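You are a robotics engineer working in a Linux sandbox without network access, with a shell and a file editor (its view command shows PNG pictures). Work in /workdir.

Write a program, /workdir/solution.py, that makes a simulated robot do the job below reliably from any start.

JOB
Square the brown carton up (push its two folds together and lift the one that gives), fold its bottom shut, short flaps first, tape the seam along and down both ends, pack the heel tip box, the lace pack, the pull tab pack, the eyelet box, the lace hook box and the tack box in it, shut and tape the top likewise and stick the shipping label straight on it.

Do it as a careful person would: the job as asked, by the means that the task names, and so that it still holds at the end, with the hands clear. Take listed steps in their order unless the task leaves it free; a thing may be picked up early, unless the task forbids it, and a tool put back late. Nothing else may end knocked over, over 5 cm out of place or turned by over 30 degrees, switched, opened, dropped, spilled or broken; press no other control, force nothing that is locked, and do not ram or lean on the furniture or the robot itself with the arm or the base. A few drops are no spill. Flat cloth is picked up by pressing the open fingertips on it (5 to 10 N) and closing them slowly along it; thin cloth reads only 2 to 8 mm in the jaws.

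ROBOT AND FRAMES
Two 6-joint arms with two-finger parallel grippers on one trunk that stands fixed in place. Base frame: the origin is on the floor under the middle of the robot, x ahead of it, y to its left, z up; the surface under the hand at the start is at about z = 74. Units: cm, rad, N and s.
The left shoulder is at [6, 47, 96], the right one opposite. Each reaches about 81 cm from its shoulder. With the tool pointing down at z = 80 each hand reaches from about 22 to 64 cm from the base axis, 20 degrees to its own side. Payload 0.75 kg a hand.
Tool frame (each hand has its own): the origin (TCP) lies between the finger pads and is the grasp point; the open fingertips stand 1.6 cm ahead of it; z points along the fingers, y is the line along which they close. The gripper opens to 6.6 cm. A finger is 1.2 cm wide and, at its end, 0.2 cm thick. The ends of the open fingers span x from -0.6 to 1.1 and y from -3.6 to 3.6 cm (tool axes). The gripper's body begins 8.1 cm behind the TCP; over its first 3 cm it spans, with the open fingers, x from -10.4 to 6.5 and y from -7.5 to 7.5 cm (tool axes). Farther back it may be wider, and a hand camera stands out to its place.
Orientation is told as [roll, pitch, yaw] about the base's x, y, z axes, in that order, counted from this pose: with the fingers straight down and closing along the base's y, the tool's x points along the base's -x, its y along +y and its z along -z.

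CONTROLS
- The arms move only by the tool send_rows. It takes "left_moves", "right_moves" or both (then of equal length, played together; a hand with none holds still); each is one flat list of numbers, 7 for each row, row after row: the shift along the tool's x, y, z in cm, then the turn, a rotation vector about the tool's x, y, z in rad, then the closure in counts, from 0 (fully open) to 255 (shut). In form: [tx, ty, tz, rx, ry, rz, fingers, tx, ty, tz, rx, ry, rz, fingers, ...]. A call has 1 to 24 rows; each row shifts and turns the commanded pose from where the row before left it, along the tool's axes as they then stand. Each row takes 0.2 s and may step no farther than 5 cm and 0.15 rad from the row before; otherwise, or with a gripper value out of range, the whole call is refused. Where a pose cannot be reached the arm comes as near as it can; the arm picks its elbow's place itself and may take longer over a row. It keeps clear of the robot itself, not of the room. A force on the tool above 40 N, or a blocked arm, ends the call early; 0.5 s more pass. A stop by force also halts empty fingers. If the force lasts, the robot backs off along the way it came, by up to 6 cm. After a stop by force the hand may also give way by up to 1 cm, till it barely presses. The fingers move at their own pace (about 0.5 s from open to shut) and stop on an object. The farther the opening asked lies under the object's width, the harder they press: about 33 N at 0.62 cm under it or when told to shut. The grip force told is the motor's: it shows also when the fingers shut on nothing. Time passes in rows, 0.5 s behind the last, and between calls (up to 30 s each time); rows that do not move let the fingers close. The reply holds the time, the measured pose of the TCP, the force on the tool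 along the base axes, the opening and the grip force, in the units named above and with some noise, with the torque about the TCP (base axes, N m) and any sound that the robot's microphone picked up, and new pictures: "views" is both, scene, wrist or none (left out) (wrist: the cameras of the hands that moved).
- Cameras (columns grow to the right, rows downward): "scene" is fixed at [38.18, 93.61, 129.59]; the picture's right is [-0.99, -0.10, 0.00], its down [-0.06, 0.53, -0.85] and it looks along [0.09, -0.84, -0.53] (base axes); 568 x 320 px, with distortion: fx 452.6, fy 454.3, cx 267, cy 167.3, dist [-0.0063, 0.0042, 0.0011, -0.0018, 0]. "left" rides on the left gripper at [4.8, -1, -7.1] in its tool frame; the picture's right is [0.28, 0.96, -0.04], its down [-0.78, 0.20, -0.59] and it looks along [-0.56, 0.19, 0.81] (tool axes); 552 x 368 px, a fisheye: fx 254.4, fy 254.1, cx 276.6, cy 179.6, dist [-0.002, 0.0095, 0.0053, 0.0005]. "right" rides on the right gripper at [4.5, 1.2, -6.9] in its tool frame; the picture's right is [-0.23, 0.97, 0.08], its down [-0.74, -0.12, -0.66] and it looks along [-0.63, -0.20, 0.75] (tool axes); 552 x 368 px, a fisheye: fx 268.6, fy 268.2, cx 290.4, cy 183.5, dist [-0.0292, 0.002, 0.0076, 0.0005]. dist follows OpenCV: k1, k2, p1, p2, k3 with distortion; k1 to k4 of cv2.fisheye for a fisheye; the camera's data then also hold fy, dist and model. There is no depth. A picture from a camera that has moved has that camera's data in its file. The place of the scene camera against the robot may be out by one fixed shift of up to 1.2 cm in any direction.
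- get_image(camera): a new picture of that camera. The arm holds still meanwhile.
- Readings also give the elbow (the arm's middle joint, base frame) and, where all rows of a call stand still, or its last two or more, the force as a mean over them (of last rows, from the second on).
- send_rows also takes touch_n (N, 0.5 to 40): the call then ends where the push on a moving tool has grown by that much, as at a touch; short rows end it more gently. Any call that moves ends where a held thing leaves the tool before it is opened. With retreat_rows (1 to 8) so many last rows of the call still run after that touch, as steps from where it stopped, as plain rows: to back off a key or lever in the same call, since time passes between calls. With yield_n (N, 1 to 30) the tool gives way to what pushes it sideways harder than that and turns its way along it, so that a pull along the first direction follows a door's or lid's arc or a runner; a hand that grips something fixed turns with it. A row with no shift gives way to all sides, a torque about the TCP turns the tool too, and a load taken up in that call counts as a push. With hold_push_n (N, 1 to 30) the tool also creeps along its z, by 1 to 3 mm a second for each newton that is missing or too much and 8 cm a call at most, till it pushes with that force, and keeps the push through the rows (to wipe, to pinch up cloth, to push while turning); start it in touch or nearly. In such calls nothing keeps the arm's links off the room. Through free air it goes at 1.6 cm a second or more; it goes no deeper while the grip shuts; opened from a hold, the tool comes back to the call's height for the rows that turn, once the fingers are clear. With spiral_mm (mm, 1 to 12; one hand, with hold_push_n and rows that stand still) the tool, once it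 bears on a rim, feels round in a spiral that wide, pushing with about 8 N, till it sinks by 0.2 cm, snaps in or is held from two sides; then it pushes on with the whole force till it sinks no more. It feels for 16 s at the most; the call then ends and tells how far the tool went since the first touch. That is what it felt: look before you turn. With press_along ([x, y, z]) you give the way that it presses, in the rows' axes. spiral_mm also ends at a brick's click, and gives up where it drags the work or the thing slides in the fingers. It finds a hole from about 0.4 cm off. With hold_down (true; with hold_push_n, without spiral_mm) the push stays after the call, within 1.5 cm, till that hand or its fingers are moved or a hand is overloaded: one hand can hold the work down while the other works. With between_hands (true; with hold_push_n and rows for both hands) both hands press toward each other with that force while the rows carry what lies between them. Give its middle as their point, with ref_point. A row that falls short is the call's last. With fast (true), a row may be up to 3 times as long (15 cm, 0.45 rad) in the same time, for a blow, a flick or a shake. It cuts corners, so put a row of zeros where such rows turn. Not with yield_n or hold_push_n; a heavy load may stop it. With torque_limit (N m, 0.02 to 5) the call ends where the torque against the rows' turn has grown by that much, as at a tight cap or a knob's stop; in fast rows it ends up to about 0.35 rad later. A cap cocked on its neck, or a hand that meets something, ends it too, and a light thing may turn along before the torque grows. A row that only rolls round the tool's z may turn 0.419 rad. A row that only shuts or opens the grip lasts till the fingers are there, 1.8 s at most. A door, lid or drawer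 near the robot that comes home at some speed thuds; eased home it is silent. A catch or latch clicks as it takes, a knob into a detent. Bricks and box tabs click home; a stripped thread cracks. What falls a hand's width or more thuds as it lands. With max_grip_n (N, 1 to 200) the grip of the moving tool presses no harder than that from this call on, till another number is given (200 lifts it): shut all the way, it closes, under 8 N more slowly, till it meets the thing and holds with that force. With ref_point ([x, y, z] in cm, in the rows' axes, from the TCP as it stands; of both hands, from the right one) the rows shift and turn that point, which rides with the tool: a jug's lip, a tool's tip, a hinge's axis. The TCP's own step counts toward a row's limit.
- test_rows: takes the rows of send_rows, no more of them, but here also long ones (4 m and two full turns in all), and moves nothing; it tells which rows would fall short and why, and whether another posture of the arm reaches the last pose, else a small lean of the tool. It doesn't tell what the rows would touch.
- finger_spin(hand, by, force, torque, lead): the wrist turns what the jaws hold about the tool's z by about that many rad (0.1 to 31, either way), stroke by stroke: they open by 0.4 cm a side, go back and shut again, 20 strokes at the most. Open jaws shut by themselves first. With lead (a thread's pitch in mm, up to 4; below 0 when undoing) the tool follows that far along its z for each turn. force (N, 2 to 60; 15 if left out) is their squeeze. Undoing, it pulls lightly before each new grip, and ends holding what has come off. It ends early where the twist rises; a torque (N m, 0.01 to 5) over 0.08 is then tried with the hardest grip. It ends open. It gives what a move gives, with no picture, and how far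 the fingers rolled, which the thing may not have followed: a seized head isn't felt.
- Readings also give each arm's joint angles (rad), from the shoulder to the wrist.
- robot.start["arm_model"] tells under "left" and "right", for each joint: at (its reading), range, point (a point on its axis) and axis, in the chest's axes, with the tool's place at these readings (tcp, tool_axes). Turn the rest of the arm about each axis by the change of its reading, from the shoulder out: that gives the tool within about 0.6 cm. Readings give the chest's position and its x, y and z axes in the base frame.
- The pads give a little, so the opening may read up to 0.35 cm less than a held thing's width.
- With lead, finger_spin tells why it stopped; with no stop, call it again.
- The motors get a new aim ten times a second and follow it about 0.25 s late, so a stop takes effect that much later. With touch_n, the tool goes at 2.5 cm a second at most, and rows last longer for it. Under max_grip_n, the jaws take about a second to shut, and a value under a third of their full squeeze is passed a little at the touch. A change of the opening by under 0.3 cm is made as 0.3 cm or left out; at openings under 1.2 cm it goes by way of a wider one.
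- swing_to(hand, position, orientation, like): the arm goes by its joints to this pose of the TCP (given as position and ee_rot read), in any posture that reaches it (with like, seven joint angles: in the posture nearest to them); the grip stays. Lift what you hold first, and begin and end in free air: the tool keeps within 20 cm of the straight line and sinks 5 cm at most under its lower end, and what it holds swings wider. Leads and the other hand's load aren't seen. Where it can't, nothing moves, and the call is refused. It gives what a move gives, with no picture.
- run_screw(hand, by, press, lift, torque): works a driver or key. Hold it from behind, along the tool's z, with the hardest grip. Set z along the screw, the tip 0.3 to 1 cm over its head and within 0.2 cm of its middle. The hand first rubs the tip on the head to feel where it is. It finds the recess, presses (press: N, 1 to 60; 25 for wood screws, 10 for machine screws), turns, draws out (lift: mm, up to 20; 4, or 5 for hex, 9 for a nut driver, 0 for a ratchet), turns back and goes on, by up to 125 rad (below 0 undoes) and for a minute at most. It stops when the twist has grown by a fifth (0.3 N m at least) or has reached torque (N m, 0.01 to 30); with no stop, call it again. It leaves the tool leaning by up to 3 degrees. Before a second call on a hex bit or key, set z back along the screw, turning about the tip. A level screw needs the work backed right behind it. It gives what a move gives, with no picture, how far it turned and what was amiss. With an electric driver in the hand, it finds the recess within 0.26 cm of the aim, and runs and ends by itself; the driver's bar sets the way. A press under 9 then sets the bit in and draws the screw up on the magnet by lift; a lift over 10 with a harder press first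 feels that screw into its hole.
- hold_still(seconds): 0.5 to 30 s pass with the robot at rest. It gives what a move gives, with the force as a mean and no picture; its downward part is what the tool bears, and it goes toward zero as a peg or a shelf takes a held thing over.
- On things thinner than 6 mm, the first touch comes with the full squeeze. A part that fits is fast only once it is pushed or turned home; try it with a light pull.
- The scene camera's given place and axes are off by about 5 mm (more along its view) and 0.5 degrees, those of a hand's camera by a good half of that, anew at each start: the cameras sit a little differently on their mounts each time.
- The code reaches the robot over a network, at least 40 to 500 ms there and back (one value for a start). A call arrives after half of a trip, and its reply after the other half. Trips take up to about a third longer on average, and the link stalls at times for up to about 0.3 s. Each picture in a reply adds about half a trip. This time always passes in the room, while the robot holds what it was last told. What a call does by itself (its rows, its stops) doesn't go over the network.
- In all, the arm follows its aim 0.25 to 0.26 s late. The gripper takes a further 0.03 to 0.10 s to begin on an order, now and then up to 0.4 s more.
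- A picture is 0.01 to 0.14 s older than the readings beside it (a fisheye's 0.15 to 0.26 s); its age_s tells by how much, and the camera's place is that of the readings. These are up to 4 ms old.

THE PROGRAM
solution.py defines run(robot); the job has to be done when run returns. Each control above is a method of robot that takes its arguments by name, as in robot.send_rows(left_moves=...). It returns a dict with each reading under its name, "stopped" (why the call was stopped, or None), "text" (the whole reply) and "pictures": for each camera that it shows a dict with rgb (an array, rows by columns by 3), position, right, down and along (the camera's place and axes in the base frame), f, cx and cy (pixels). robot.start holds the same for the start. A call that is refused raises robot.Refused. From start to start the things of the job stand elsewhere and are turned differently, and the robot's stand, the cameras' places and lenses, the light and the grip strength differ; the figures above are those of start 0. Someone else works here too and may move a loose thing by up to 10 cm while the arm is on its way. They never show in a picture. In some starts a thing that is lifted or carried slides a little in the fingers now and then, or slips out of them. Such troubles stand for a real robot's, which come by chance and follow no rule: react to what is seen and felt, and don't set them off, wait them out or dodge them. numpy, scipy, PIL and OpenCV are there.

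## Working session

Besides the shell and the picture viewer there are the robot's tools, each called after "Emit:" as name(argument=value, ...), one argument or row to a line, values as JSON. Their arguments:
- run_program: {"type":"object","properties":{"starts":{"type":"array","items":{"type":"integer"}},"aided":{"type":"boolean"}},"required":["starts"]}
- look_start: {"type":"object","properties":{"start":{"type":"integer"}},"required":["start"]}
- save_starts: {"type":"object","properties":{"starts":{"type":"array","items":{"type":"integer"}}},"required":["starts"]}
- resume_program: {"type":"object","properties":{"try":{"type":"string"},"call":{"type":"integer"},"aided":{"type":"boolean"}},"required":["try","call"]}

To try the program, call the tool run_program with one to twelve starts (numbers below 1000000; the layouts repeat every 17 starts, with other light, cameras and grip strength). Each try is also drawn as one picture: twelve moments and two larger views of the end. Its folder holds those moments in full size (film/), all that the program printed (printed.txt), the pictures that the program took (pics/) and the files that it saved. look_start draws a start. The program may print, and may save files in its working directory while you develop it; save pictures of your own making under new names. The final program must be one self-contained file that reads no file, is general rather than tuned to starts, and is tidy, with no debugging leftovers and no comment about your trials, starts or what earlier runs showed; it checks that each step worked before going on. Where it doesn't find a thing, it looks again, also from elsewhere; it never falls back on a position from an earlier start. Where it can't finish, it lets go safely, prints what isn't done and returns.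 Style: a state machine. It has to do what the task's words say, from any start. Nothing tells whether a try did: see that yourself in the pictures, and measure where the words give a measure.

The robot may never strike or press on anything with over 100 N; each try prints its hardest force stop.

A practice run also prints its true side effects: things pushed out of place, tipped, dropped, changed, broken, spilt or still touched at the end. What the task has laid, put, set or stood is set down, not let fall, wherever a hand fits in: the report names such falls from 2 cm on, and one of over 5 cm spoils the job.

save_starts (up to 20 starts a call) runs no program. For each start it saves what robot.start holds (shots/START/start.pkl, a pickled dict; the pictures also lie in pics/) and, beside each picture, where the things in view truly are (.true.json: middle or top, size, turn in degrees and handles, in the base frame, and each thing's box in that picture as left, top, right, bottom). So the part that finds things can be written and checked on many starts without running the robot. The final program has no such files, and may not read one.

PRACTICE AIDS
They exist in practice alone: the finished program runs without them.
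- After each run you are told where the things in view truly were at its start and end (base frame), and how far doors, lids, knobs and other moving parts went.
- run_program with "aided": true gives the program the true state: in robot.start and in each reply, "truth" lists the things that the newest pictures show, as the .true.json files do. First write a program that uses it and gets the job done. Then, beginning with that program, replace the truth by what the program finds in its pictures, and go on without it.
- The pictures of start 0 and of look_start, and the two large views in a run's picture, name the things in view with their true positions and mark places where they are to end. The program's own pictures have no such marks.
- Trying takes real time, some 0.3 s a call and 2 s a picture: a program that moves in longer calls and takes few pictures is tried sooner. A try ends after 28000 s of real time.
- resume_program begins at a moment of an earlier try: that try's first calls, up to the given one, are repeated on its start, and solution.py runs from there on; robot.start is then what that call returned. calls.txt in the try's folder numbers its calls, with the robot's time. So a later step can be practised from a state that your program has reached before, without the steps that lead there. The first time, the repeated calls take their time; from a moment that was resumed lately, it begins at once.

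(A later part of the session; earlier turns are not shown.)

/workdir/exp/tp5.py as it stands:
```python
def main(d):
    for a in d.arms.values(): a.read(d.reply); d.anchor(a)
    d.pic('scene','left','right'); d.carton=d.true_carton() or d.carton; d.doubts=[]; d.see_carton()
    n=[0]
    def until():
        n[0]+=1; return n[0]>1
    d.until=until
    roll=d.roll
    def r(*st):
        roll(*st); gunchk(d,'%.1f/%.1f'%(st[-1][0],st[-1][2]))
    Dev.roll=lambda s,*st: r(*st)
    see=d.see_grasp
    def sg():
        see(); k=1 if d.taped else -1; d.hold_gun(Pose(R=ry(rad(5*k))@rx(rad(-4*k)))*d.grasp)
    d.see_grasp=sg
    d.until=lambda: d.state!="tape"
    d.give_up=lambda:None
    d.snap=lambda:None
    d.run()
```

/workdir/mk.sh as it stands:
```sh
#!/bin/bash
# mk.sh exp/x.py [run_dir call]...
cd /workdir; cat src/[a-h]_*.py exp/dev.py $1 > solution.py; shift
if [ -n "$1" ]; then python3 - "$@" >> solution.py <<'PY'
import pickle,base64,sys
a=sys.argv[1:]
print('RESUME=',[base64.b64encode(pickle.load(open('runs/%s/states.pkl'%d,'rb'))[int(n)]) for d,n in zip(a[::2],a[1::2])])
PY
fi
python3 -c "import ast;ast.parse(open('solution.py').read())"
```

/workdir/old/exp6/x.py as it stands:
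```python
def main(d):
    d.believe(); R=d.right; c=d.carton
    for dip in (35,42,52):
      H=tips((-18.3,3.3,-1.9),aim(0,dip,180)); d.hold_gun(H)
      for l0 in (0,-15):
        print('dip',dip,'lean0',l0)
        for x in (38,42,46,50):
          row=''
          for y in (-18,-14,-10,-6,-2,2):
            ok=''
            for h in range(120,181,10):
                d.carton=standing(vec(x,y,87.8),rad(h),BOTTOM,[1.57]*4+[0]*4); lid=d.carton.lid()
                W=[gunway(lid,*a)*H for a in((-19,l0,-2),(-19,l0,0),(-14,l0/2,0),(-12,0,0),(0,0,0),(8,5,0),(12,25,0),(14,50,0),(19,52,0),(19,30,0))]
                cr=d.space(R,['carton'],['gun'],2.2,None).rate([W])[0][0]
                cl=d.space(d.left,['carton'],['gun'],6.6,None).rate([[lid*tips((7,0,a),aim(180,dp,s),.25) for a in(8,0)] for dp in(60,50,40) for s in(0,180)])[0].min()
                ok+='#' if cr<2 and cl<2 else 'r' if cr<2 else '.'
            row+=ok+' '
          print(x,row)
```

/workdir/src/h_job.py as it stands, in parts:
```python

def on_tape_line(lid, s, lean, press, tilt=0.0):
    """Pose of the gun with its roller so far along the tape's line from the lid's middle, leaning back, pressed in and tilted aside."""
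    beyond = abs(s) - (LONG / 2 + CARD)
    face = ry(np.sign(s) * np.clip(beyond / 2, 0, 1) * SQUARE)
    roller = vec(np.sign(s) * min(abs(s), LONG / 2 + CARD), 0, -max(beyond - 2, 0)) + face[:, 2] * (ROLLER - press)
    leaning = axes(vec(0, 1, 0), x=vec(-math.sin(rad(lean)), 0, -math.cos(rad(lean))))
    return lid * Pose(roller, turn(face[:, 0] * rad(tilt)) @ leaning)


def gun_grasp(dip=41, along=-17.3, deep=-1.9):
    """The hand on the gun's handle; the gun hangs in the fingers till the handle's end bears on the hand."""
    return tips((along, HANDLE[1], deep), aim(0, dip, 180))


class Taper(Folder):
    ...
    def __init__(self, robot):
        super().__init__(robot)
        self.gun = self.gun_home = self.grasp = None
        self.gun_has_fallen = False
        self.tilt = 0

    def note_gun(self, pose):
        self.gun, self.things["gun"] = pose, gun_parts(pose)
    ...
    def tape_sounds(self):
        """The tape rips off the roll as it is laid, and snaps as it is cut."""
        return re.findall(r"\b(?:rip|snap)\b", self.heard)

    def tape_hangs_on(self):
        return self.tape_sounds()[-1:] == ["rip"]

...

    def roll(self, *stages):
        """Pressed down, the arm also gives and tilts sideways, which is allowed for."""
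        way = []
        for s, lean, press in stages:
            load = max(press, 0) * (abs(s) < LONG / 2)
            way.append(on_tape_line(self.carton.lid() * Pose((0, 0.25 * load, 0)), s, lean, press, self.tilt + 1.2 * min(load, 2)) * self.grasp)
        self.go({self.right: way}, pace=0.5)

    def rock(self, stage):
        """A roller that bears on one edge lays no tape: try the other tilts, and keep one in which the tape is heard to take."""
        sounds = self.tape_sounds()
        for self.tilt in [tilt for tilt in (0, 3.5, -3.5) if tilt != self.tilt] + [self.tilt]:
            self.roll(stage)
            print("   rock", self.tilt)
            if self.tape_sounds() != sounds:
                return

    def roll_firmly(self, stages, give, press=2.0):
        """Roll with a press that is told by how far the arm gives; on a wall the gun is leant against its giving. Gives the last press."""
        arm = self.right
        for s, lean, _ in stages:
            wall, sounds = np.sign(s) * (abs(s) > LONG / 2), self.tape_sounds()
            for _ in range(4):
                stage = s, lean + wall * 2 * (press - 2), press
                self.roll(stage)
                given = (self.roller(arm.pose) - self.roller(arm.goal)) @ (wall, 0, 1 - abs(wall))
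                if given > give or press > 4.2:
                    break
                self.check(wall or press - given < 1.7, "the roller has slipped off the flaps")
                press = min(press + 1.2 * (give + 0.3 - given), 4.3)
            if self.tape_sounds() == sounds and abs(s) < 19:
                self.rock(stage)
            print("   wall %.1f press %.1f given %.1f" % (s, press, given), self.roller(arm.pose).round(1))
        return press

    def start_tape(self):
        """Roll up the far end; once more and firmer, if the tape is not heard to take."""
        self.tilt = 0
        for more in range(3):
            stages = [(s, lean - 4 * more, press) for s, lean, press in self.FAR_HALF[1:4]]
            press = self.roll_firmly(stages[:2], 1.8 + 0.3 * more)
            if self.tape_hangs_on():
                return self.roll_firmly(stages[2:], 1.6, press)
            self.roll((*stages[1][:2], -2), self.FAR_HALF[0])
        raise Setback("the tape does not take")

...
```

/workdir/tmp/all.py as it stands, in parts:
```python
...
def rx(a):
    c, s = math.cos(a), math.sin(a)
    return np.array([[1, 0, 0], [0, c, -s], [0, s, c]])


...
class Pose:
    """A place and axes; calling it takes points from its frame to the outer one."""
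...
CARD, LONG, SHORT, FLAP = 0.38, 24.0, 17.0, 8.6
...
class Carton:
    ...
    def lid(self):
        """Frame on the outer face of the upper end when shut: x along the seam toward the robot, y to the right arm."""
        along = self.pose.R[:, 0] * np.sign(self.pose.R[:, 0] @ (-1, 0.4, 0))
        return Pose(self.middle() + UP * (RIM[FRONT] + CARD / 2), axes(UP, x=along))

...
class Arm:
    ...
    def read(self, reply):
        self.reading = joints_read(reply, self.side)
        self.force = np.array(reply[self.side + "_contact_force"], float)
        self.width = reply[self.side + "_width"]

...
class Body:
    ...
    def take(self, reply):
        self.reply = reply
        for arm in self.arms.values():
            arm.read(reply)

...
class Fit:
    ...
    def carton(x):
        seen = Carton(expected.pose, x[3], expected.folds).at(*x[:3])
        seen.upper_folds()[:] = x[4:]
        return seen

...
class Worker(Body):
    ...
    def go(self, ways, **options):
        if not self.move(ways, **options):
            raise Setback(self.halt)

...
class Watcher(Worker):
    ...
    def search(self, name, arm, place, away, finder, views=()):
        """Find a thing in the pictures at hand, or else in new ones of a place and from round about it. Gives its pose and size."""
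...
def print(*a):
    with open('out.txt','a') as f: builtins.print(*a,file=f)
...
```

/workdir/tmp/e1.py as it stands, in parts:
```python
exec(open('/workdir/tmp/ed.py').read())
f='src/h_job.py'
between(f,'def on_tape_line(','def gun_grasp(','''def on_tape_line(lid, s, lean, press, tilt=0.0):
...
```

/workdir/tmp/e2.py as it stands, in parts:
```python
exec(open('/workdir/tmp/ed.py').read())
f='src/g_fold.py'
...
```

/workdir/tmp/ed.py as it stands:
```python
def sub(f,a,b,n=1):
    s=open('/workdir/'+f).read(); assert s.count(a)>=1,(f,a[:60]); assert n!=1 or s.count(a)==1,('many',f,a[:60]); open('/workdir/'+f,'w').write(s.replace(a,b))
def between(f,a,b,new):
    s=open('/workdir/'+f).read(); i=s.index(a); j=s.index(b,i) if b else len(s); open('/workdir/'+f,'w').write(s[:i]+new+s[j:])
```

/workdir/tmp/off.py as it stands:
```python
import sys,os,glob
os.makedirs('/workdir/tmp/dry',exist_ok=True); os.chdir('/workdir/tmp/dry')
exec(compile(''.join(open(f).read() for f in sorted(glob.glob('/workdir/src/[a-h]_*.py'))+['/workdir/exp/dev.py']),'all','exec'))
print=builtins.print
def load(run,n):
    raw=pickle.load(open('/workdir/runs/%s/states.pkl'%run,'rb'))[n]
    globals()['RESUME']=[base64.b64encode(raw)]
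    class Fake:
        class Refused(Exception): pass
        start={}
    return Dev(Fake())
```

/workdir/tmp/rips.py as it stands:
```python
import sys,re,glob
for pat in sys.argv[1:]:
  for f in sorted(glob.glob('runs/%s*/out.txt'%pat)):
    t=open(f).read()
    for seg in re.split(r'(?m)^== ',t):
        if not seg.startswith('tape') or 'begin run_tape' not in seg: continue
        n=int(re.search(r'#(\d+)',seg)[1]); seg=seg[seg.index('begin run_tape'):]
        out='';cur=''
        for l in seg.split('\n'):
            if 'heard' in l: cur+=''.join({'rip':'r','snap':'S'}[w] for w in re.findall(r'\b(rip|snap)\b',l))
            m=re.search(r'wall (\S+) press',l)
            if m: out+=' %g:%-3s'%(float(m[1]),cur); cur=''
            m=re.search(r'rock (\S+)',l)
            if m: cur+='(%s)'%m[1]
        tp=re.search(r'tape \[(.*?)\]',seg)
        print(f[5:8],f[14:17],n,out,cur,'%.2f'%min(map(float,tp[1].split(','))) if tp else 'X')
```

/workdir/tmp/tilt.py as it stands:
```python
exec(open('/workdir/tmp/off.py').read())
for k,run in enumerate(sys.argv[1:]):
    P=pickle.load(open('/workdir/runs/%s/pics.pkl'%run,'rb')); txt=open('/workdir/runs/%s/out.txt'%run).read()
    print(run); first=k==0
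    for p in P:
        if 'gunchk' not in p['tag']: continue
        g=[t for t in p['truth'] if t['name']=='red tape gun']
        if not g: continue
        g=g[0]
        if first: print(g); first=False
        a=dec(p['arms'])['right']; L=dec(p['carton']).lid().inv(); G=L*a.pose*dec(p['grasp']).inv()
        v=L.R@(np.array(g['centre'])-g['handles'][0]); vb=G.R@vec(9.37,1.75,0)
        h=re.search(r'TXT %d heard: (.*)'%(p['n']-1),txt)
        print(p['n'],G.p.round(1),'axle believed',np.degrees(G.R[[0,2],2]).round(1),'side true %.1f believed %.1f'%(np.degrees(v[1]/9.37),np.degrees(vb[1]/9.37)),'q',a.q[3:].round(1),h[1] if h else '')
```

```bash
cd /workdir && python3 tmp/rips.py 116 117; grep -E "^!!|FAIL" runs/11[67]*/out.txt | cut -c1-200; python3 tmp/tilt.py 116_start324 117_start329 | cut -c1-130 | grep -v "^{" | sed 's/axle believed//; s/ q \[.*\]//'
```

```text
116 324 428  -20:rr  -17.5:rSr -15:r   -10.1:r   -7:r   -3.5:r   0:r   3.7:r   7.4:r   11:r   15.2:rr  17.3:r(3.5) 19.5:Sr  S 1.00
117 329 164  -20:    -17.5:r   -15:r   -10.8:r   -7:r   -3.5:r   0:r   3.7:r   7.4:rr  11:r   15.2:rrr 17.3:r   19.5:    S 0.79
116_start324
453 [-12.8   0.2  -5.9]  [-0.   0.3] side true -6.3 believed 0.3 rip
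455 [-12.    0.1  -5.8]  [-0.  -0.1] side true -6.4 believed -0.1 
457 [-11.5   0.2  -6. ]  [-0.  0.] side true -7.2 believed 0.0 rip
459 [-11.5   0.5  -6.2]  [-0.3  0.3] side true -6.4 believed 0.2 
461 [-11.5   0.5  -3.3]  [-0.5  0. ] side true -6.9 believed -0.1 rip, snap, rip
463 [-11.5   0.3  -0.8]  [-0.4 -0. ] side true -6.8 believed -0.1 rip
465 [-10.3  -0.1   1.7]  [ 0.4 -0.2] side true -6.7 believed -0.0 
467 [-10.3  -0.7   1.5]  [ 0.3 -0.8] side true -5.6 believed -0.6 rip
469 [-7.6 -0.2  1.6]  [ 0.  -0.2] side true -5.0 believed -0.1 rip
471 [-4.1 -0.4  1.7]  [ 0.3 -0.5] side true -5.4 believed -0.4 rip
473 [-0.4 -0.5  1.7]  [ 0.6 -0.6] side true -4.7 believed -0.4 rip
482 [ 3.4 -0.6  1.6]  [ 0.4 -0.7] side true -4.7 believed -0.6 rip
484 [ 7.1 -0.6  1.7]  [ 0.4 -0.9] side true -5.6 believed -0.7 rip
486 [10.3 -0.8  1.5]  [-0.8 -0.5] side true -3.6 believed -0.8 rip
489 [14.3  0.  -1.4]  [ 0.5 -0.1] side true -2.6 believed 0.4 
492 [13.3 -0.1 -1. ]  [-0.  -1.3] side true -2.3 believed -0.6 rip
494 [13.1 -0.2 -3.4]  [-0.3 -1. ] side true -1.5 believed -0.7 
496 [12.8 -0.1 -3.5]  [-0.4 -0.9] side true -1.5 believed -0.7 
498 [12.5 -0.  -3.5]  [ 3.2 -1.1] side true 0.2 believed 2.5 rip
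500 [12.5 -0.1 -5.8]  [ 3.4 -0.9] side true 0.2 believed 2.8 snap, rip
502 [12.5 -0.3 -5.7]  [ 3.3 -1.6] side true 0.5 believed 2.4 
504 [13.2 -0.7 -4.4]  [ 3.  -1.7] side true -1.8 believed 0.5 snap
506 [17.4  0.   1.4]  [3.9 0.7] side true -3.0 believed 3.1 
117_start329
192 [-13.1  -0.   -6. ]  [0.1 0.1] side true 6.2 believed 0.1 
194 [-12.7   0.1  -6. ]  [-0.1  0.2] side true 6.8 believed 0.2 
196 [-12.3   0.4  -6. ]  [-0.5  0.4] side true 6.0 believed 0.3 
198 [-12.3   0.5  -3.3]  [-0.7  0.7] side true 6.5 believed 0.5 rip
200 [-12.2   0.6  -0.9]  [-0.6  0.7] side true 6.1 believed 0.5 rip
202 [-10.7  -0.1   1.3]  [0.3 0.3] side true 5.9 believed 0.4 
204 [-11.   -0.7   1.1]  [ 0.  -0.4] side true 7.3 believed -0.4 rip
206 [-7.6  0.1  1.1]  [-0.1  0.6] side true 8.3 believed 0.5 rip
208 [-4.   0.1  1.2]  [0.1 0.4] side true 8.6 believed 0.4 rip
210 [-0.3  0.1  1.1]  [0.1 0.1] side true 8.0 believed 0.1 rip
219 [ 3.2 -0.2  1.1]  [0.  0.1] side true 8.3 believed 0.1 rip
221 [ 6.9 -0.   1.1]  [-0.2  0.1] side true 8.4 believed -0.0 rip, rip
223 [10.3  0.   1.1]  [0.2 0. ] side true 8.3 believed 0.1 rip
226 [14.3 -0.  -0.9]  [ 0.1 -0.1] side true 8.1 believed 0.0 
228 [12.8 -0.2 -1.2]  [-0.4 -0.7] side true 7.0 believed -0.6 rip
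230 [12.3 -0.2 -1.2]  [-0.4 -1.1] side true 6.4 believed -0.8 rip
232 [12.2 -0.3 -1.2]  [-0.3 -1.3] side true 6.4 believed -0.8 
234 [12.  -0.3 -3.7]  [-0.3 -1.6] side true 6.2 believed -0.9 rip
236 [12.  -0.2 -5.9]  [-0.4 -1.3] side true 6.2 believed -0.9 
238 [13.1 -0.4 -4.8]  [-0.8 -1.1] side true 5.9 believed -1.3 snap
240 [17.4  0.   1.5]  [0.2 0.3] side true 6.4 believed 0.3 
```

```bash
cd /workdir && for r in 109 110 111 112; do echo "--$r"; grep -E "grasp|TRUE gun|begin (take|run)" runs/${r}_start329/out.txt | cut -c1-130; done; python3 tmp/rips.py 109 11[0-3]; grep -E "roller goal|heard" runs/112_start329/out.txt | cut -c1-210 | sed -n 5,16p; echo; grep -E "grasp|TRUE gun" runs/117_start329/out.txt;  grep -E "roller goal|heard" runs/117_start329/out.txt | cut -c1-210 | sed -n 5,16p
```

```text
--109
--110
--111
--112
   #166 begin take_gun cost 0.8 choice 30 ['r']
   #173 begin see_grasp cost 0.1 choice 11 ['r']
   grasp [ 40.3  -17.03  -1.73  -0.17  -0.02  -0.  ] 0.8851351351351351
       TRUE gun [ 0.02 -0.14  0.14] [ 0.07 -0.26  0.27]
   #178 begin run_tape cost 1.5 choice 0.7301591812430109 ['l', 'r']
112 329 164  -20:    -17.5:r   -15:r   -11:    -8:    0:S   6:    11:    15.2:    17.3:    19.5:     X
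113 324 428  -20:r   -17.5:rSrr -15:r   -11:r   -8:r   0:rr  6:rr  11:rr  15.2:r   17.3:    19.5:    S 0.04
#195 -17.5/3.7 roller goal[-9.9 0. -3.1] e[-1.9 0.5 -0.1] F[ -6. -1. -13.] w2.24 gun[-0.7 -0.9 0.1][ 0.1 -0.4 -0.2] box[-0.1 0.1 -0. ] r[-0. -0. 0.4] [88 88 90 90 3 0 0 0] L e[-0.3 0.7 2.2]
   TXT 196 heard: rip
#197 -15.0/3.7 roller goal[-9.9 0. -0.6] e[-1.9 0.6 -0.4] F[ -8. -4. -13.] w2.24 gun[-0.6 -1. 0.2][ 0.2 -0.3 -0.1] box[-0.1 0.1 -0. ] r[-0. -0. 0.4] [88 88 90 90 3 0 0 0] L e[-0.3 0.7 2.2]
#199 -11.0/-0.3 roller goal[-11. 0. 1.5] e[ 0.1 -0.2 -0.2] F[-13. -24. 6.] w2.17 gun[-0.5 -0.9 0.1][-0.4 -0.2 -0.1] box[-0.1 0.1 -0. ] r[-0. -0. 0.4] [88 88 90 90 3 0 0 0] L e[-0.3 0.7 2.2]
#201 -11.0/2.0 roller goal[-11. 0.5 -0.8] e[ 0. -0.7 2. ] F[ -7. -17. 13.] w2.17 gun[-0.4 -1. -0. ][-0.4 -0.3 -0.1] box[-0.1 0.1 -0. ] r[-0. -0. 0.4] [88 88 90 90 3 0 0 0] L e[-0.3 0.7 2.2]
#203 -8.0/2.0 roller goal[-8. 0.5 -0.8] e[-0.6 -0.7 2. ] F[ -7. -13. 6.] w2.17 gun[-0.4 -0.9 0.1][-0.4 -0.3 0. ] box[-0.1 0.1 -0. ] r[-0. -0. 0.4] [89 88 90 90 3 0 0 0] L e[-0.3 0.7 2.3]
   TXT 204 heard: snap
#205 0.0/2.0 roller goal[ 0. 0.5 -0.8] e[-0.3 -0.7 2.1] F[ -6. -14. 10.] w2.17 gun[-0.4 -0.9 0. ][-0.3 -0.2 -0.1] box[-0.1 0.1 -0. ] r[-0. -0. 0.4] [89 88 90 90 3 0 0 0] L e[-0.3 0.7 2.3]
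#216 6.0/2.0 roller goal[ 6. 0.5 -0.8] e[-0.6 -0.8 2. ] F[ -6. -16. 12.] w2.17 gun[-0.3 -0.8 0. ][-0.4 -0.2 -0.1] box[-0.1 0.7 -0.1] r[ 0. -0.2 0.5] [53 90 90 90 3 0 -5 0] L e[-0. 0.7 2.4]
#218 11.0/2.0 roller goal[11. 0.5 -0.8] e[-0.4 -0.5 2. ] F[ -2. -11. 7.] w2.17 gun[-0.5 -0.7 0.1][-0.5 -0.1 -0. ] box[-0.1 0.7 -0.1] r[ 0. -0.1 0.5] [53 90 90 90 3 0 -5 0] L e[-0. 0.7 2.4]
#221 15.2/-0.5 roller goal[14.1 0. -0.8] e[0. 0.1 0. ] F[-7. 9. -3.] w2.17 gun[-0.5 -0.7 0.2][-0.6 -0. 0.2] box[-0.1 0.7 -0.1] r[ 0. -0.1 0.5] [53 90 90 90 3 0 -5 0] L e[-0.1 0.7 2.4]
#223 15.2/2.0 roller goal[11.6 0. -0.8] e[ 1.5 -0.2 -0.6] F[ 14. -13. -2.] w2.21 gun[-0.4 -0.6 -0.2][-0.7 0. 0.3] box[-0.3 0.7 -0. ] r[-0.1 -0. 0.9] [53 90 90 90 3 0 -5 0] L e[-0.2 0.6 2.4]

   #175 begin see_grasp cost 0.1 choice 11 ['r']
   grasp [ 36.91 -17.15  -1.26  -0.08  -0.01   0.01] 0.8666666666666667
       TRUE gun [ 0.03 -0.18  0.1 ] [ 0.07 -0.37  0.14]
#198 -17.5/3.1 roller goal[-10.5 0. -3.1] e[-1.8 0.5 -0.2] F[-17. -19. -1.] w2.20 gun[-0.4 -1. 0.1][ 0.2 -2. -0.1] box[-0.1 0.4 -0. ] r[ 0. -0. 0.3] [89 88 90 90 4 0 1 0] L e[-0.2 0.8 2.3]
   TXT 199 heard: rip
#200 -15.0/3.1 roller goal[-10.5 0. -0.6] e[-1.7 0.6 -0.2] F[ -7. -2. -13.] w2.20 gun[-0.4 -1. 0.5][ 0.1 -1.9 0.2] box[-0.1 0.4 -0. ] r[ 0. -0. 0.3] [89 88 90 90 4 0 1 0] L e[-0.2 0.8 2.3]
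#202 -10.8/-0.3 roller goal[-10.8 0. 1.5] e[ 0.2 -0.1 -0.2] F[-13. -31. 9.] w2.18 gun[-0.4 -1. 0. ][-0.1 -1.9 -0.1] box[-0.1 0.4 -0. ] r[ 0. -0. 0.3] [89 88 90 90 4 0 1 0] L e[-0.2 0.8 2.3]
   TXT 203 heard: rip
#204 -10.8/2.0 roller goal[-10.8 0.5 -0.8] e[-0.2 -1.2 1.9] F[-3. -7. 15.] w2.18 gun[-0.3 -0.8 0.1][-0.2 -2.1 0. ] box[-0.1 0.4 -0. ] r[ 0. -0. 0.3] [89 88 90 90 4 0 1 0] L e[-0.2 0.8 2.3]
   TXT 205 heard: rip
#206 -7.0/2.0 roller goal[-7. 0.5 -0.8] e[-0.6 -0.4 1.9] F[ -7. -16. 9.] w2.18 gun[-0.3 -0.8 0.1][-0.3 -2.1 -0.1] box[-0.1 0.4 -0. ] r[ 0. -0. 0.3] [89 88 90 90 4 0 1 0] L e[-0.2 0.8 2.3]
   TXT 207 heard: rip
#208 -3.5/2.0 roller goal[-3.5 0.5 -0.8] e[-0.5 -0.4 2. ] F[ -8. -20. 13.] w2.18 gun[-0.3 -0.8 0.1][-0.3 -2.1 -0. ] box[-0.1 0.4 -0. ] r[ 0. -0. 0.3] [89 88 90 90 4 0 1 0] L e[-0.2 0.8 2.3]
   TXT 209 heard: rip
#210 0.0/2.0 roller goal[ 0. 0.5 -0.8] e[-0.3 -0.4 1.9] F[ -5. -15. 11.] w2.18 gun[-0.3 -0.8 0.1][-0.2 -2.1 -0. ] box[-0.1 0.4 -0. ] r[ 0. -0. 0.3] [89 88 90 90 4 0 1 0] L e[-0.2 0.8 2.3]
```

```bash
cd /workdir && cat > tmp/rol.py <<'E'
import sys,re
import numpy as np
V=lambda s:np.array([float(x) for x in s.split()])
for run in sys.argv[1:]:
    print(run); h=''
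    for l in open('runs/%s/out.txt'%run):
        if 'heard' in l: h=l.split('heard:')[1].strip()
        m=re.search(r'#(\d+) (\S+) roller goal\[(.*?)\] e\[(.*?)\] F\[(.*?)\] w(\S+) gun\[(.*?)\]\[(.*?)\] box\[(.*?)\] r\[(.*?)\] \[(.*?)\]',l)
        if m and float(m[2].split('/')[1])>1.5:
            p=V(m[3])+V(m[4]); c,hd=V(m[7]),V(m[8]); b=V(m[9]); r=V(m[10])
            y=p[1]+c[1]+1.5*(c[1]-hd[1])-b[1]-np.radians(r[2])*p[0]
            print(' %-10s y %.1f  c%s h%s w%s %s'%(m[2],y,c,hd,m[6],h))
        if m: h=''
E
python3 tmp/rol.py 112_start329 | head -9; python3 tmp/rol.py 113_start324 | tail -9;  python3 tmp/rol.py 116_start324 | tail -13; python3 tmp/rol.py 115_start324 | tail -6
```

```text
112_start329
 -20.0/2.0  y -1.5  c[-0.5 -0.9  0.1] h[-0.2 -0.3 -0. ] w2.18 
 -20.0/3.1  y -1.3  c[-0.6 -0.9  0.1] h[-0.  -0.3  0. ] w2.21 
 -20.0/3.7  y -1.5  c[-0.6 -0.9  0.1] h[ 0.1 -0.3 -0.1] w2.24 
 -17.5/3.7  y -1.2  c[-0.7 -0.9  0.1] h[ 0.1 -0.4 -0.2] w2.24 rip
 -15.0/3.7  y -1.5  c[-0.6 -1.   0.2] h[ 0.2 -0.3 -0.1] w2.24 rip
 -11.0/2.0  y -2.3  c[-0.4 -1.  -0. ] h[-0.4 -0.3 -0.1] w2.17 
 -8.0/2.0   y -2.0  c[-0.4 -0.9  0.1] h[-0.4 -0.3  0. ] w2.17 
 0.0/2.0    y -2.2  c[-0.4 -0.9  0. ] h[-0.3 -0.2 -0.1] w2.17 snap
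 0.0/2.0    y 0.2  c[-0.2  0.2 -0.3] h[-0.2  0.1 -0.3] w2.19 rip, rip
 6.0/2.0    y 0.1  c[-0.3  0.3 -0.3] h[-0.3  0.1 -0.3] w2.19 rip, rip
 11.0/2.0   y 0.4  c[-0.3  0.5 -0.3] h[-0.3 -0.  -0.4] w2.19 rip, rip
 15.2/2.0   y 1.5  c[-0.6  0.6 -0.3] h[-1.   0.1  0.4] w2.27 
 15.2/2.4   y 1.7  c[-0.5  0.7 -0.5] h[-1.1  0.1  0.5] w2.35 
 15.2/3.0   y 1.9  c[-0.5  0.8 -0.6] h[-1.1  0.1  0.5] w2.38 
 17.3/3.0   y 1.8  c[-0.5  0.7 -0.6] h[-1.1  0.   0.6] w2.38 
 19.5/3.0   y 1.7  c[-0.5  0.7 -0.6] h[-1.1  0.   0.5] w2.38 
 19.5/2.0   y 1.2  c[-0.2  0.7 -0.8] h[-1.2 -0.  -0. ] w2.38 snap
 -7.0/2.0   y -0.4  c[-0.3  0.9 -0.3] h[-0.3  1.7 -0.4] w2.19 rip
 -3.5/2.0   y -0.6  c[-0.2  0.9 -0.4] h[-0.2  1.7 -0.5] w2.19 rip
 0.0/2.0    y -0.4  c[-0.2  1.  -0.4] h[-0.2  1.7 -0.4] w2.19 rip
 3.7/2.0    y -0.6  c[-0.3  1.  -0.4] h[-0.3  1.7 -0.4] w2.19 rip
 7.4/2.0    y -0.7  c[-0.3  1.1 -0.4] h[-0.2  1.9 -0.5] w2.19 rip
 11.0/2.0   y -0.5  c[-0.4  1.1 -0.3] h[-0.3  1.6 -0.3] w2.19 rip
 15.2/2.0   y 0.9  c[-0.6  1.4 -0.4] h[-0.8  1.7  0.1] w2.27 rip
 17.3/2.0   y 1.1  c[-0.6  1.5 -0.5] h[-0.9  1.6  0.1] w2.30 
 17.3/2.4   y 1.1  c[-0.6  1.4 -0.5] h[-0.9  1.5  0.2] w2.32 
 17.3/2.4   y 0.9  c[-0.6  1.4 -0.5] h[-1.   1.7  0.5] w2.35 rip
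 19.5/2.4   y 0.7  c[-0.5  1.4 -0.5] h[-0.9  1.8  0.3] w2.35 snap, rip
 19.5/3.0   y 0.7  c[-0.5  1.5 -0.8] h[-1.   1.8  0.2] w2.35 
 19.5/2.0   y 0.2  c[-0.1  1.4 -0.7] h[-1.1  1.7 -0.1] w2.35 snap
 7.4/2.0    y 0.2  c[-0.2  0.3 -0.3] h[-0.3  0.1 -0.4] w2.19 rip, rip
 11.0/2.0   y -0.3  c[-0.3  0.3 -0.4] h[-0.3  0.2 -0.4] w2.19 rip
 15.2/2.0   y 0.3  c[-0.5  0.4 -0.4] h[-1.   0.4  0.2] w2.30 rip
 15.2/2.4   y 0.5  c[-0.7  0.5 -0.5] h[-1.1  0.4  0.3] w2.32 
 17.3/2.4   y 0.2  c[-0.6  0.4 -0.5] h[-1.2  0.4  0.3] w2.32 rip
 19.5/2.4   y 0.3  c[-0.6  0.4 -0.6] h[-1.2  0.3  0.3] w2.32 snap, rip
```

```bash
cd /workdir && cat tmp/pv.py | head -30; python3 - <<'E'
import pickle
for r in ('116_start324','117_start329'):
    P=pickle.load(open('/workdir/runs/%s/pics.pkl'%r,'rb')); print([(p['n'],p['cam']) for p in P[-6:]])
E
```

```text
"""pv.py cols scale run:n,n,n ... : montage of pictures by call number (a-b ranges ok)"""
import sys; sys.path.insert(0,'/workdir/tmp')
from L import *
I=[]
for a in sys.argv[3:]:
    run,ns=a.split(':'); d=glob.glob('/workdir/runs/'+run.replace('/','_start'))[0]; P=pickle.load(open(d+'/pics.pkl','rb'))
    for n in ns.split(','):
        cam=n[-1] if n[-1] in 'lrs' else ''; n=n.rstrip('lrs'); lo,hi=(map(int,n.split('-')) if '-' in n else (int(n),int(n)))
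        for p in P:
            if lo<=p['n']<=hi and p['cam'].startswith(cam):
                im=cv2.imdecode(np.frombuffer(p['data']['rgb'],np.uint8),-1); cv2.putText(im,'%s #%d'%(run,p['n']),(5,22),0,.7,(255,255,0),2); I.append(im)
montage(I,int(sys.argv[1]),s=float(sys.argv[2]))
[(506, 'scene'), (514, 'left'), (515, 'right'), (516, 'scene'), (518, 'left'), (519, 'right')]
[(240, 'scene'), (248, 'left'), (249, 'right'), (250, 'scene'), (252, 'left'), (253, 'right')]
```

```bash
cd /workdir && python3 tmp/pv.py 2 1.0 116/324:518-519 117/329:252-253
```

```text
(no output)
```

View /workdir/tmp/m.png

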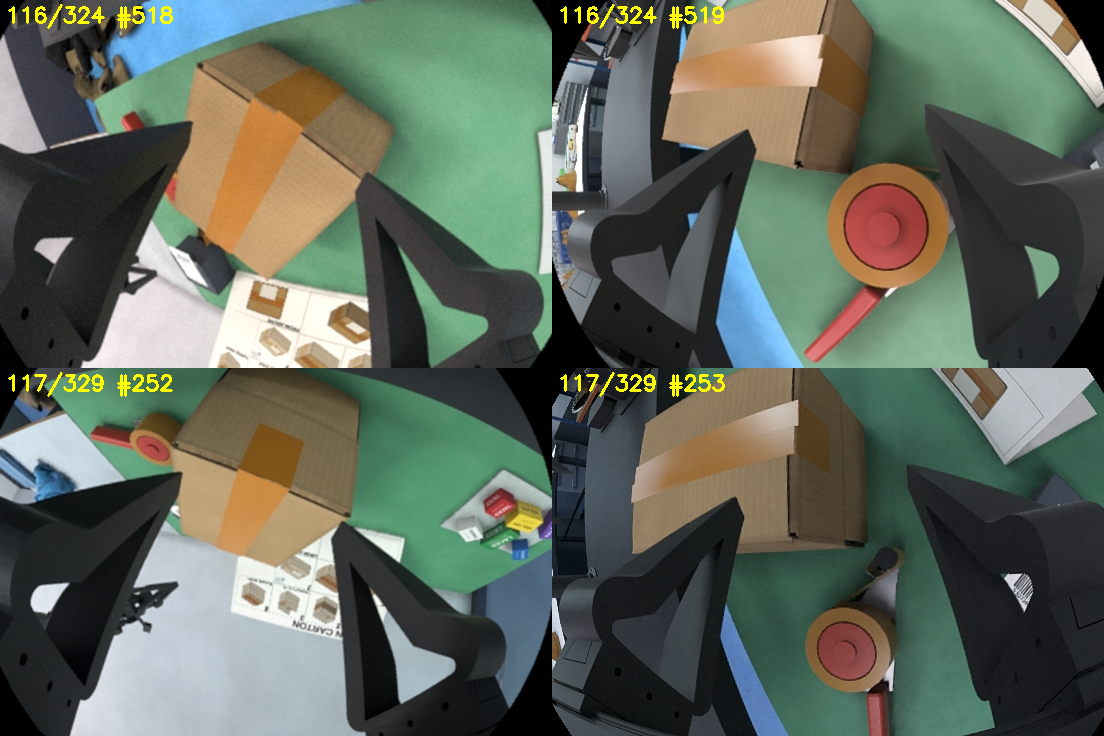

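```bash
cd /workdir && cat > tmp/e3.py <<'E'
exec(open('/workdir/tmp/ed.py').read())
f='src/h_job.py'
old=open('/workdir/old/src16/h_job.py').read()
between(f,'def on_tape_line(','def gun_grasp(',old[old.index('def on_tape_line('):old.index('def gun_grasp(')])
sub(f,'''        self.gun_has_fallen = False
        self.tilt = 0
''','''        self.gun_has_fallen = False
        self.track = 0
''')
between(f,'    def roll(self','    def roll_firmly(','''    def roll(self, *stages):
        """Pressed down, the arm also gives and tilts sideways, which is allowed for."""
        loads = [max(press, 0) * (abs(s) < LONG / 2) for s, _, press in stages]
        lines = [self.carton.lid() * Pose((0, self.track + 0.25 * load, 0), rx(0.02 * min(load, 2))) for load in loads]
        self.go({self.right: [on_tape_line(line, *stage) * self.grasp for line, stage in zip(lines, stages)]}, pace=0.5)

    def seek_seam(self, s, lean, press):
        """The tape takes only along the seam: set the roller down to either side, and keep the track on which it is heard."""
        sounds = self.tape_sounds()
        for track in sorted((0, 1.2, -1.2), key=lambda track: track == self.track):
            self.roll((s, lean, -0.3))
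            self.track = track
            self.roll((s, lean, -0.3), (s, lean, press))
            print("   rock", self.track)
            if self.tape_sounds() != sounds:
                return

''')
sub(f,'''            if self.tape_sounds() == sounds and abs(s) < 19:
                self.rock(stage)
''','''            if self.tape_hangs_on() and self.tape_sounds() == sounds and abs(s) < 19:
                self.seek_seam(*stage)
''')
sub(f,'''        self.tilt = 0
        for more in range(3):
''','''        for self.track, more in ((0, 0), (1.2, 1), (-1.2, 1), (0, 2)):
''')
sub(f,'Roll up the far end; once more and firmer, if the tape is not heard to take.','Roll up the far end; once more, firmer and to either side, if the tape is not heard to take.')
E
python3 tmp/e3.py; sed -i 's/d.hold_gun(Pose(R=ry(rad(5\*k))@rx(rad(-4\*k)))\*d.grasp)/d.hold_gun(Pose((0,0,-1.5 if d.taped else 1.6))*d.grasp)/' exp/tp5.py && grep hold_gun exp/tp5.py && ./mk.sh exp/tp5.py 107_start324 419 107_start329 155
```

```text
        see(); k=1 if d.taped else -1; d.hold_gun(Pose((0,0,-1.5 if d.taped else 1.6))*d.grasp)
```

Emit:
resume_program(
  try="106_start324",
  call=413,
  aided=true,
)

```text
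start 324: the program ran to its end; ended at 1249 s after 106 calls; force stops 0; side effects: none; picture: runs/118_start324/film.png
truly, at the start (base frame, cm): brown carton middle [43.6, 16.3, 74.9], turned -77.0 degrees; heel tip box middle [27.8, 41.4, 77.2], turned 5.0 degrees; brown carton inside top [39.3, 15.4, 83.6], turned -77.0 degrees; lace pack middle [24.3, 47.4, 76.5], turned 6.0 degrees; pull tab pack middle [37.9, 46.7, 76.4], turned 49.0 degrees; eyelet box middle [41.0, 39.3, 76.9], turned 146.0 degrees; lace hook box middle [33.0, 53.5, 76.9], turned -70.0 degrees; tack box middle [32.1, 34.1, 76.8], turned 155.0 degrees; shipping label middle [73.0, -24.3, 82.3], turned -78.0 degrees; brown carton back bottom flap middle [38.2, -2.3, 75.9], turned to 0.0 degrees (shut 90.0, open 0.0); brown carton right bottom flap middle [39.3, -5.6, 75.2], turned to -0.0 degrees (shut 90.0, open 0.0); brown carton front bottom flap middle [34.5, 14.3, 74.9], turned to 0.0 degrees (shut 90.0, open 0.0); spares board middle [32.5, 44.2, 75.0], turned 30.0 degrees; brown carton left bottom flap middle [34.1, 17.8, 75.6], turned to 0.0 degrees (shut 90.0, open 0.0); brown carton back wall middle [47.3, -0.2, 75.9], turned to 178.0 degrees (shut 90.0, open 0.0); brown carton left wall middle [42.8, 19.8, 75.6], turned to 2.0 degrees (shut 90.0, open 0.0)
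truly, at the end (base frame, cm): brown carton middle [44.2, 7.6, 80.0], turned -29.0 degrees; shipping label middle [73.0, -24.3, 82.3], turned -78.0 degrees; brown carton left top flap middle [33.4, 3.7, 84.7], turned to 90.0 degrees (shut 90.0, open 0.0); brown carton right top flap middle [47.1, -4.0, 84.7], turned to 90.0 degrees (shut 90.0, open 0.0); red tape gun middle [48.5, -22.9, 77.7], turned 38.0 degrees; brown carton right wall middle [51.0, -6.0, 80.0], turned to 88.3 degrees (shut 90.0, open 0.0); brown carton left wall middle [29.6, 5.7, 80.0], turned to 88.3 degrees (shut 90.0, open 0.0); brown carton front top flap middle [42.2, 3.8, 85.1], turned to 90.3 degrees (shut 90.0, open 0.0); brown carton back top flap middle [38.4, -4.1, 85.1], turned to 90.1 degrees (shut 90.0, open 0.0); brown carton back wall middle [36.3, -7.9, 80.0], turned to 91.7 degrees (shut 90.0, open 0.0); label feeder middle [75.6, -23.8, 78.5], turned -78.0 degrees; carton leaflet middle [78.4, 7.6, 88.0], turned -70.0 degrees; spares board middle [32.5, 44.2, 75.0], turned 30.0 degrees
truly, parts that move: brown carton back bottom flap turns from 90 (shut) to 0 (open) degrees: 0 at the start, 0 to 90 on the way, 90 at the end; brown carton right bottom flap turns from 90 (shut) to 0 (open) degrees: -0 at the start, -0 to 89.7 on the way, 89.7 at the end; brown carton front bottom flap turns from 90 (shut) to 0 (open) degrees: 0 at the start, 0 to 0 on the way, 0 at the end; brown carton left bottom flap turns from 90 (shut) to 0 (open) degrees: 0 at the start, 0 to 0 on the way, 0 at the end; brown carton back wall turns from 90 (shut) to 0 (open) degrees: 178 at the start, 91.7 to 178 on the way, 91.7 at the end; brown carton left wall turns from 90 (shut) to 0 (open) degrees: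 2 at the start, 2 to 88.3 on the way, 88.3 at the end; brown carton back top flap turns from 90 (shut) to 0 (open) degrees: 52.8 at the start, 52.8 to 90.3 on the way, 90.1 at the end; brown carton front top flap turns from 90 (shut) to 0 (open) degrees: 53 at the start, 53 to 90.3 on the way, 90.3 at the end
```

Emit:
resume_program(
  try="107_start329",
  call=155,
  aided=true,
)

```text
start 329: the program ran to its end; ended at 583 s after 96 calls; force stops 0; side effects: none; picture: runs/119_start329/film.png
truly, at the start (base frame, cm): brown carton middle [34.5, 18.2, 73.8], turned -72.0 degrees; heel tip box middle [35.0, 46.7, 75.9], turned -81.0 degrees; brown carton inside top [30.3, 16.8, 82.5], turned -72.0 degrees; lace pack middle [43.7, 48.0, 75.6], turned -6.0 degrees; pull tab pack middle [33.4, 55.6, 75.4], turned -150.0 degrees; eyelet box middle [45.6, 57.7, 75.6], turned 49.0 degrees; lace hook box middle [45.3, 40.2, 75.6], turned 60.0 degrees; tack box middle [35.0, 39.5, 75.6], turned -3.0 degrees; shipping label middle [64.0, -24.4, 81.2], turned -61.0 degrees; brown carton back bottom flap middle [30.7, -0.8, 74.8], turned to 0.0 degrees (shut 90.0, open 0.0); brown carton back wall middle [39.7, 2.0, 74.8], turned to 178.0 degrees (shut 90.0, open 0.0); spares board middle [39.6, 48.1, 74.0], turned -1.0 degrees; brown carton left top flap middle [42.0, 24.3, 74.5], turned to 0.0 degrees (shut 90.0, open 0.0); brown carton left wall middle [33.4, 21.5, 74.5], turned to 2.0 degrees (shut 90.0, open 0.0); brown carton front bottom flap middle [25.6, 15.3, 73.8], turned to 0.0 degrees (shut 90.0, open 0.0); brown carton front top flap middle [43.4, 21.0, 73.8], turned to 0.0 degrees (shut 90.0, open 0.0)
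truly, at the end (base frame, cm): brown carton middle [32.9, -10.5, 87.3], turned -18.0 degrees; heel tip box middle [35.0, 46.7, 75.9], turned -81.0 degrees; brown carton inside top [35.6, -2.2, 91.8], turned -18.0 degrees; lace pack middle [43.7, 48.0, 75.6], turned -6.0 degrees; pull tab pack middle [33.4, 55.6, 75.4], turned -150.0 degrees; eyelet box middle [45.6, 57.7, 75.6], turned 49.0 degrees; lace hook box middle [45.3, 40.2, 75.6], turned 60.0 degrees; tack box middle [35.0, 39.5, 75.6], turned -3.0 degrees; shipping label middle [64.0, -24.4, 81.2], turned -61.0 degrees; brown carton right bottom flap middle [43.2, -4.6, 92.0], turned to 90.0 degrees (shut 90.0, open 0.0); brown carton left bottom flap middle [28.1, 0.1, 92.0], turned to 90.0 degrees (shut 90.0, open 0.0); brown carton left wall middle [24.0, 1.5, 87.3], turned to 89.4 degrees (shut 90.0, open 0.0); brown carton right wall middle [47.3, -6.0, 87.3], turned to 89.4 degrees (shut 90.0, open 0.0); brown carton front bottom flap middle [34.2, -6.4, 92.4], turned to 90.2 degrees (shut 90.0, open 0.0); brown carton back bottom flap middle [37.1, 1.9, 92.4], turned to 90.3 degrees (shut 90.0, open 0.0); brown carton right top flap middle [47.2, -6.0, 78.3], turned to -0.0 degrees (shut 90.0, open 0.0)
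truly, parts that move: brown carton back bottom flap turns from 90 (shut) to 0 (open) degrees: 0 at the start, 0 to 90.3 on the way, 90.3 at the end; brown carton back wall turns from 90 (shut) to 0 (open) degrees: 178 at the start, 90.2 to 178 on the way, 90.6 at the end; brown carton left top flap turns from 90 (shut) to 0 (open) degrees: 0 at the start, 0 to 0 on the way, 0 at the end; brown carton left wall turns from 90 (shut) to 0 (open) degrees: 2 at the start, 2 to 89.8 on the way, 89.4 at the end; brown carton front bottom flap turns from 90 (shut) to 0 (open) degrees: 0 at the start, 0 to 90.3 on the way, 90.2 at the end; brown carton front top flap turns from 90 (shut) to 0 (open) degrees: 0 at the start, 0 to 2.6 on the way, 0.7 at the end; brown carton left bottom flap turns from 90 (shut) to 0 (open) degrees: 87.7 at the start, 87.7 to 90.2 on the way, 90 at the end; brown carton right bottom flap turns from 90 (shut) to 0 (open) degrees: 87.7 at the start, 87.7 to 90 on the way, 90 at the end
```

```bash
cd /workdir && python3 tmp/rips.py 118 119; grep -E "^!!|FAIL" runs/11[89]*/out.txt | cut -c1-200; python3 tmp/rol.py 118_start324 119_start329 | sed 's/ c\[.*w/ w/' | paste - -
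```

```text
118 324 428  -20:r   -17.5:Srr -15:r(1.2) -10.9:r   -7:r   -3.5:r   0:r   3.7:r   7.4:r   11:r   15.2:rr  17.3:rSr 19.5:r   SrS 1.00
119 329 164  -20:    -17.5:r   -15:r   -10.4:r   -7:r   -3.5:r   0:r   3.7:r   7.4:r   11:rr  15.2:r   17.3:r   19.5:    S 0.96
118_start324	 -20.0/2.0  y -0.9  w2.19 rip
 -20.0/2.7  y -1.1  w2.21 	 -20.0/3.1  y -1.1  w2.24 
 -17.5/3.1  y -1.0  w2.24 snap, rip	 -17.5/3.6  y -1.0  w2.27 rip
 -15.0/3.6  y -1.2  w2.30 	 -15.0/3.6  y -0.0  w2.24 rip
 -10.9/2.0  y -0.5  w2.19 rip	 -7.0/2.0   y -0.3  w2.19 rip
 -3.5/2.0   y -0.2  w2.19 rip	 0.0/2.0    y -0.1  w2.19 rip
 3.7/2.0    y -0.5  w2.19 rip	 7.4/2.0    y -0.1  w2.19 rip
 11.0/2.0   y -0.4  w2.19 rip	 15.2/2.0   y 0.4  w2.30 rip
 17.3/2.0   y 0.2  w2.32 rip	 17.3/2.5   y 0.5  w2.32 snap, rip
 19.5/2.5   y 0.1  w2.32 rip	119_start329
 -20.0/2.0  y 0.1  w2.18 	 -20.0/3.1  y 0.3  w2.21 
 -17.5/3.1  y 0.4  w2.22 rip	 -17.5/3.6  y 0.7  w2.24 
 -15.0/3.6  y 1.0  w2.24 rip	 -10.4/2.0  y -0.1  w2.17 rip
 -7.0/2.0   y 0.4  w2.17 rip	 -3.5/2.0   y 0.6  w2.17 rip
 0.0/2.0    y 0.6  w2.17 rip	 3.7/2.0    y 0.5  w2.17 rip
 7.4/2.0    y 0.5  w2.17 rip	 11.0/2.0   y 0.8  w2.17 rip, rip
 15.2/2.0   y 0.5  w2.24 rip	 15.2/2.6   y 0.5  w2.31 
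 15.2/3.2   y 0.4  w2.31 	 17.3/3.2   y 0.6  w2.31 rip
 19.5/3.2   y 0.6  w2.31 	 19.5/2.2   y 0.5  w2.31 snap
```

```bash
cd /workdir && sed -i 's/-1.5 if d.taped else 1.6/0 if d.taped else -1.0/' exp/tp5.py && ./mk.sh exp/tp5.py 107_start328 479 107_start329 155
```

```text
(no output)
```

Emit:
resume_program(
  try="107_start328",
  call=479,
  aided=true,
)

```text
start 328: the program ran to its end; ended at 1291 s after 101 calls; force stops 0; side effects: none; picture: runs/120_start328/film.png
truly, at the start (base frame, cm): brown carton middle [42.7, 4.2, 74.4], turned -98.0 degrees; heel tip box middle [54.4, 40.7, 76.5], turned 25.0 degrees; brown carton inside top [38.3, 4.8, 83.1], turned -98.0 degrees; lace pack middle [43.9, 37.4, 76.0], turned -160.0 degrees; pull tab pack middle [56.5, 32.9, 75.9], turned 22.0 degrees; eyelet box middle [52.6, 47.8, 76.2], turned 138.0 degrees; lace hook box middle [44.2, 29.9, 76.2], turned -51.0 degrees; tack box middle [41.1, 43.4, 76.2], turned -111.0 degrees; shipping label middle [76.8, -35.9, 81.7], turned -56.0 degrees; brown carton back bottom flap middle [31.0, -11.3, 75.4], turned to 0.0 degrees (shut 90.0, open 0.0); brown carton front bottom flap middle [33.4, 5.5, 74.4], turned to 0.0 degrees (shut 90.0, open 0.0); brown carton left bottom flap middle [34.3, 8.9, 75.1], turned to 0.0 degrees (shut 90.0, open 0.0); brown carton back wall middle [40.3, -12.6, 75.4], turned to 178.0 degrees (shut 90.0, open 0.0); brown carton left wall middle [43.2, 7.7, 75.1], turned to 2.0 degrees (shut 90.0, open 0.0); brown carton back top flap middle [49.6, -14.0, 75.4], turned to 0.0 degrees (shut 90.0, open 0.0); brown carton front top flap middle [52.0, 2.8, 74.4], turned to 0.0 degrees (shut 90.0, open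 0.0)
truly, at the end (base frame, cm): brown carton middle [44.3, -1.1, 79.5], turned -30.0 degrees; shipping label middle [76.8, -35.9, 81.7], turned -56.0 degrees; brown carton right top flap middle [47.0, -12.8, 84.1], turned to 90.0 degrees (shut 90.0, open 0.0); brown carton right wall middle [50.8, -14.8, 79.5], turned to 88.0 degrees (shut 90.0, open 0.0); brown carton left top flap middle [33.5, -4.7, 84.1], turned to 90.0 degrees (shut 90.0, open 0.0); brown carton left wall middle [29.7, -2.7, 79.5], turned to 88.0 degrees (shut 90.0, open 0.0); red tape gun middle [53.0, -35.7, 77.1], turned 43.0 degrees; brown carton back top flap middle [38.3, -12.7, 84.5], turned to 90.2 degrees (shut 90.0, open 0.0); brown carton front top flap middle [42.2, -4.8, 84.5], turned to 90.3 degrees (shut 90.0, open 0.0); brown carton back wall middle [36.2, -16.4, 79.5], turned to 92.0 degrees (shut 90.0, open 0.0); label feeder middle [78.9, -34.4, 78.0], turned -56.0 degrees; carton leaflet middle [80.3, 5.4, 87.5], turned -93.0 degrees
truly, parts that move: brown carton back bottom flap turns from 90 (shut) to 0 (open) degrees: 0 at the start, 0 to 90.3 on the way, 90 at the end; brown carton front bottom flap turns from 90 (shut) to 0 (open) degrees: 0 at the start, -0.3 to 90.3 on the way, 90 at the end; brown carton left bottom flap turns from 90 (shut) to 0 (open) degrees: 0 at the start, -0.7 to 143.2 on the way, 89.7 at the end; brown carton back wall turns from 90 (shut) to 0 (open) degrees: 178 at the start, 48.8 to 178 on the way, 92 at the end; brown carton left wall turns from 90 (shut) to 0 (open) degrees: 2 at the start, 2 to 131.2 on the way, 88 at the end; brown carton back top flap turns from 90 (shut) to 0 (open) degrees: 0 at the start, -3.3 to 90.5 on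 the way, 90.2 at the end; brown carton front top flap turns from 90 (shut) to 0 (open) degrees: 0 at the start, -0.6 to 90.3 on the way, 90.3 at the end; brown carton left top flap turns from 90 (shut) to 0 (open) degrees: 0 at the start, 0 to 119.1 on the way, 90 at the end
```

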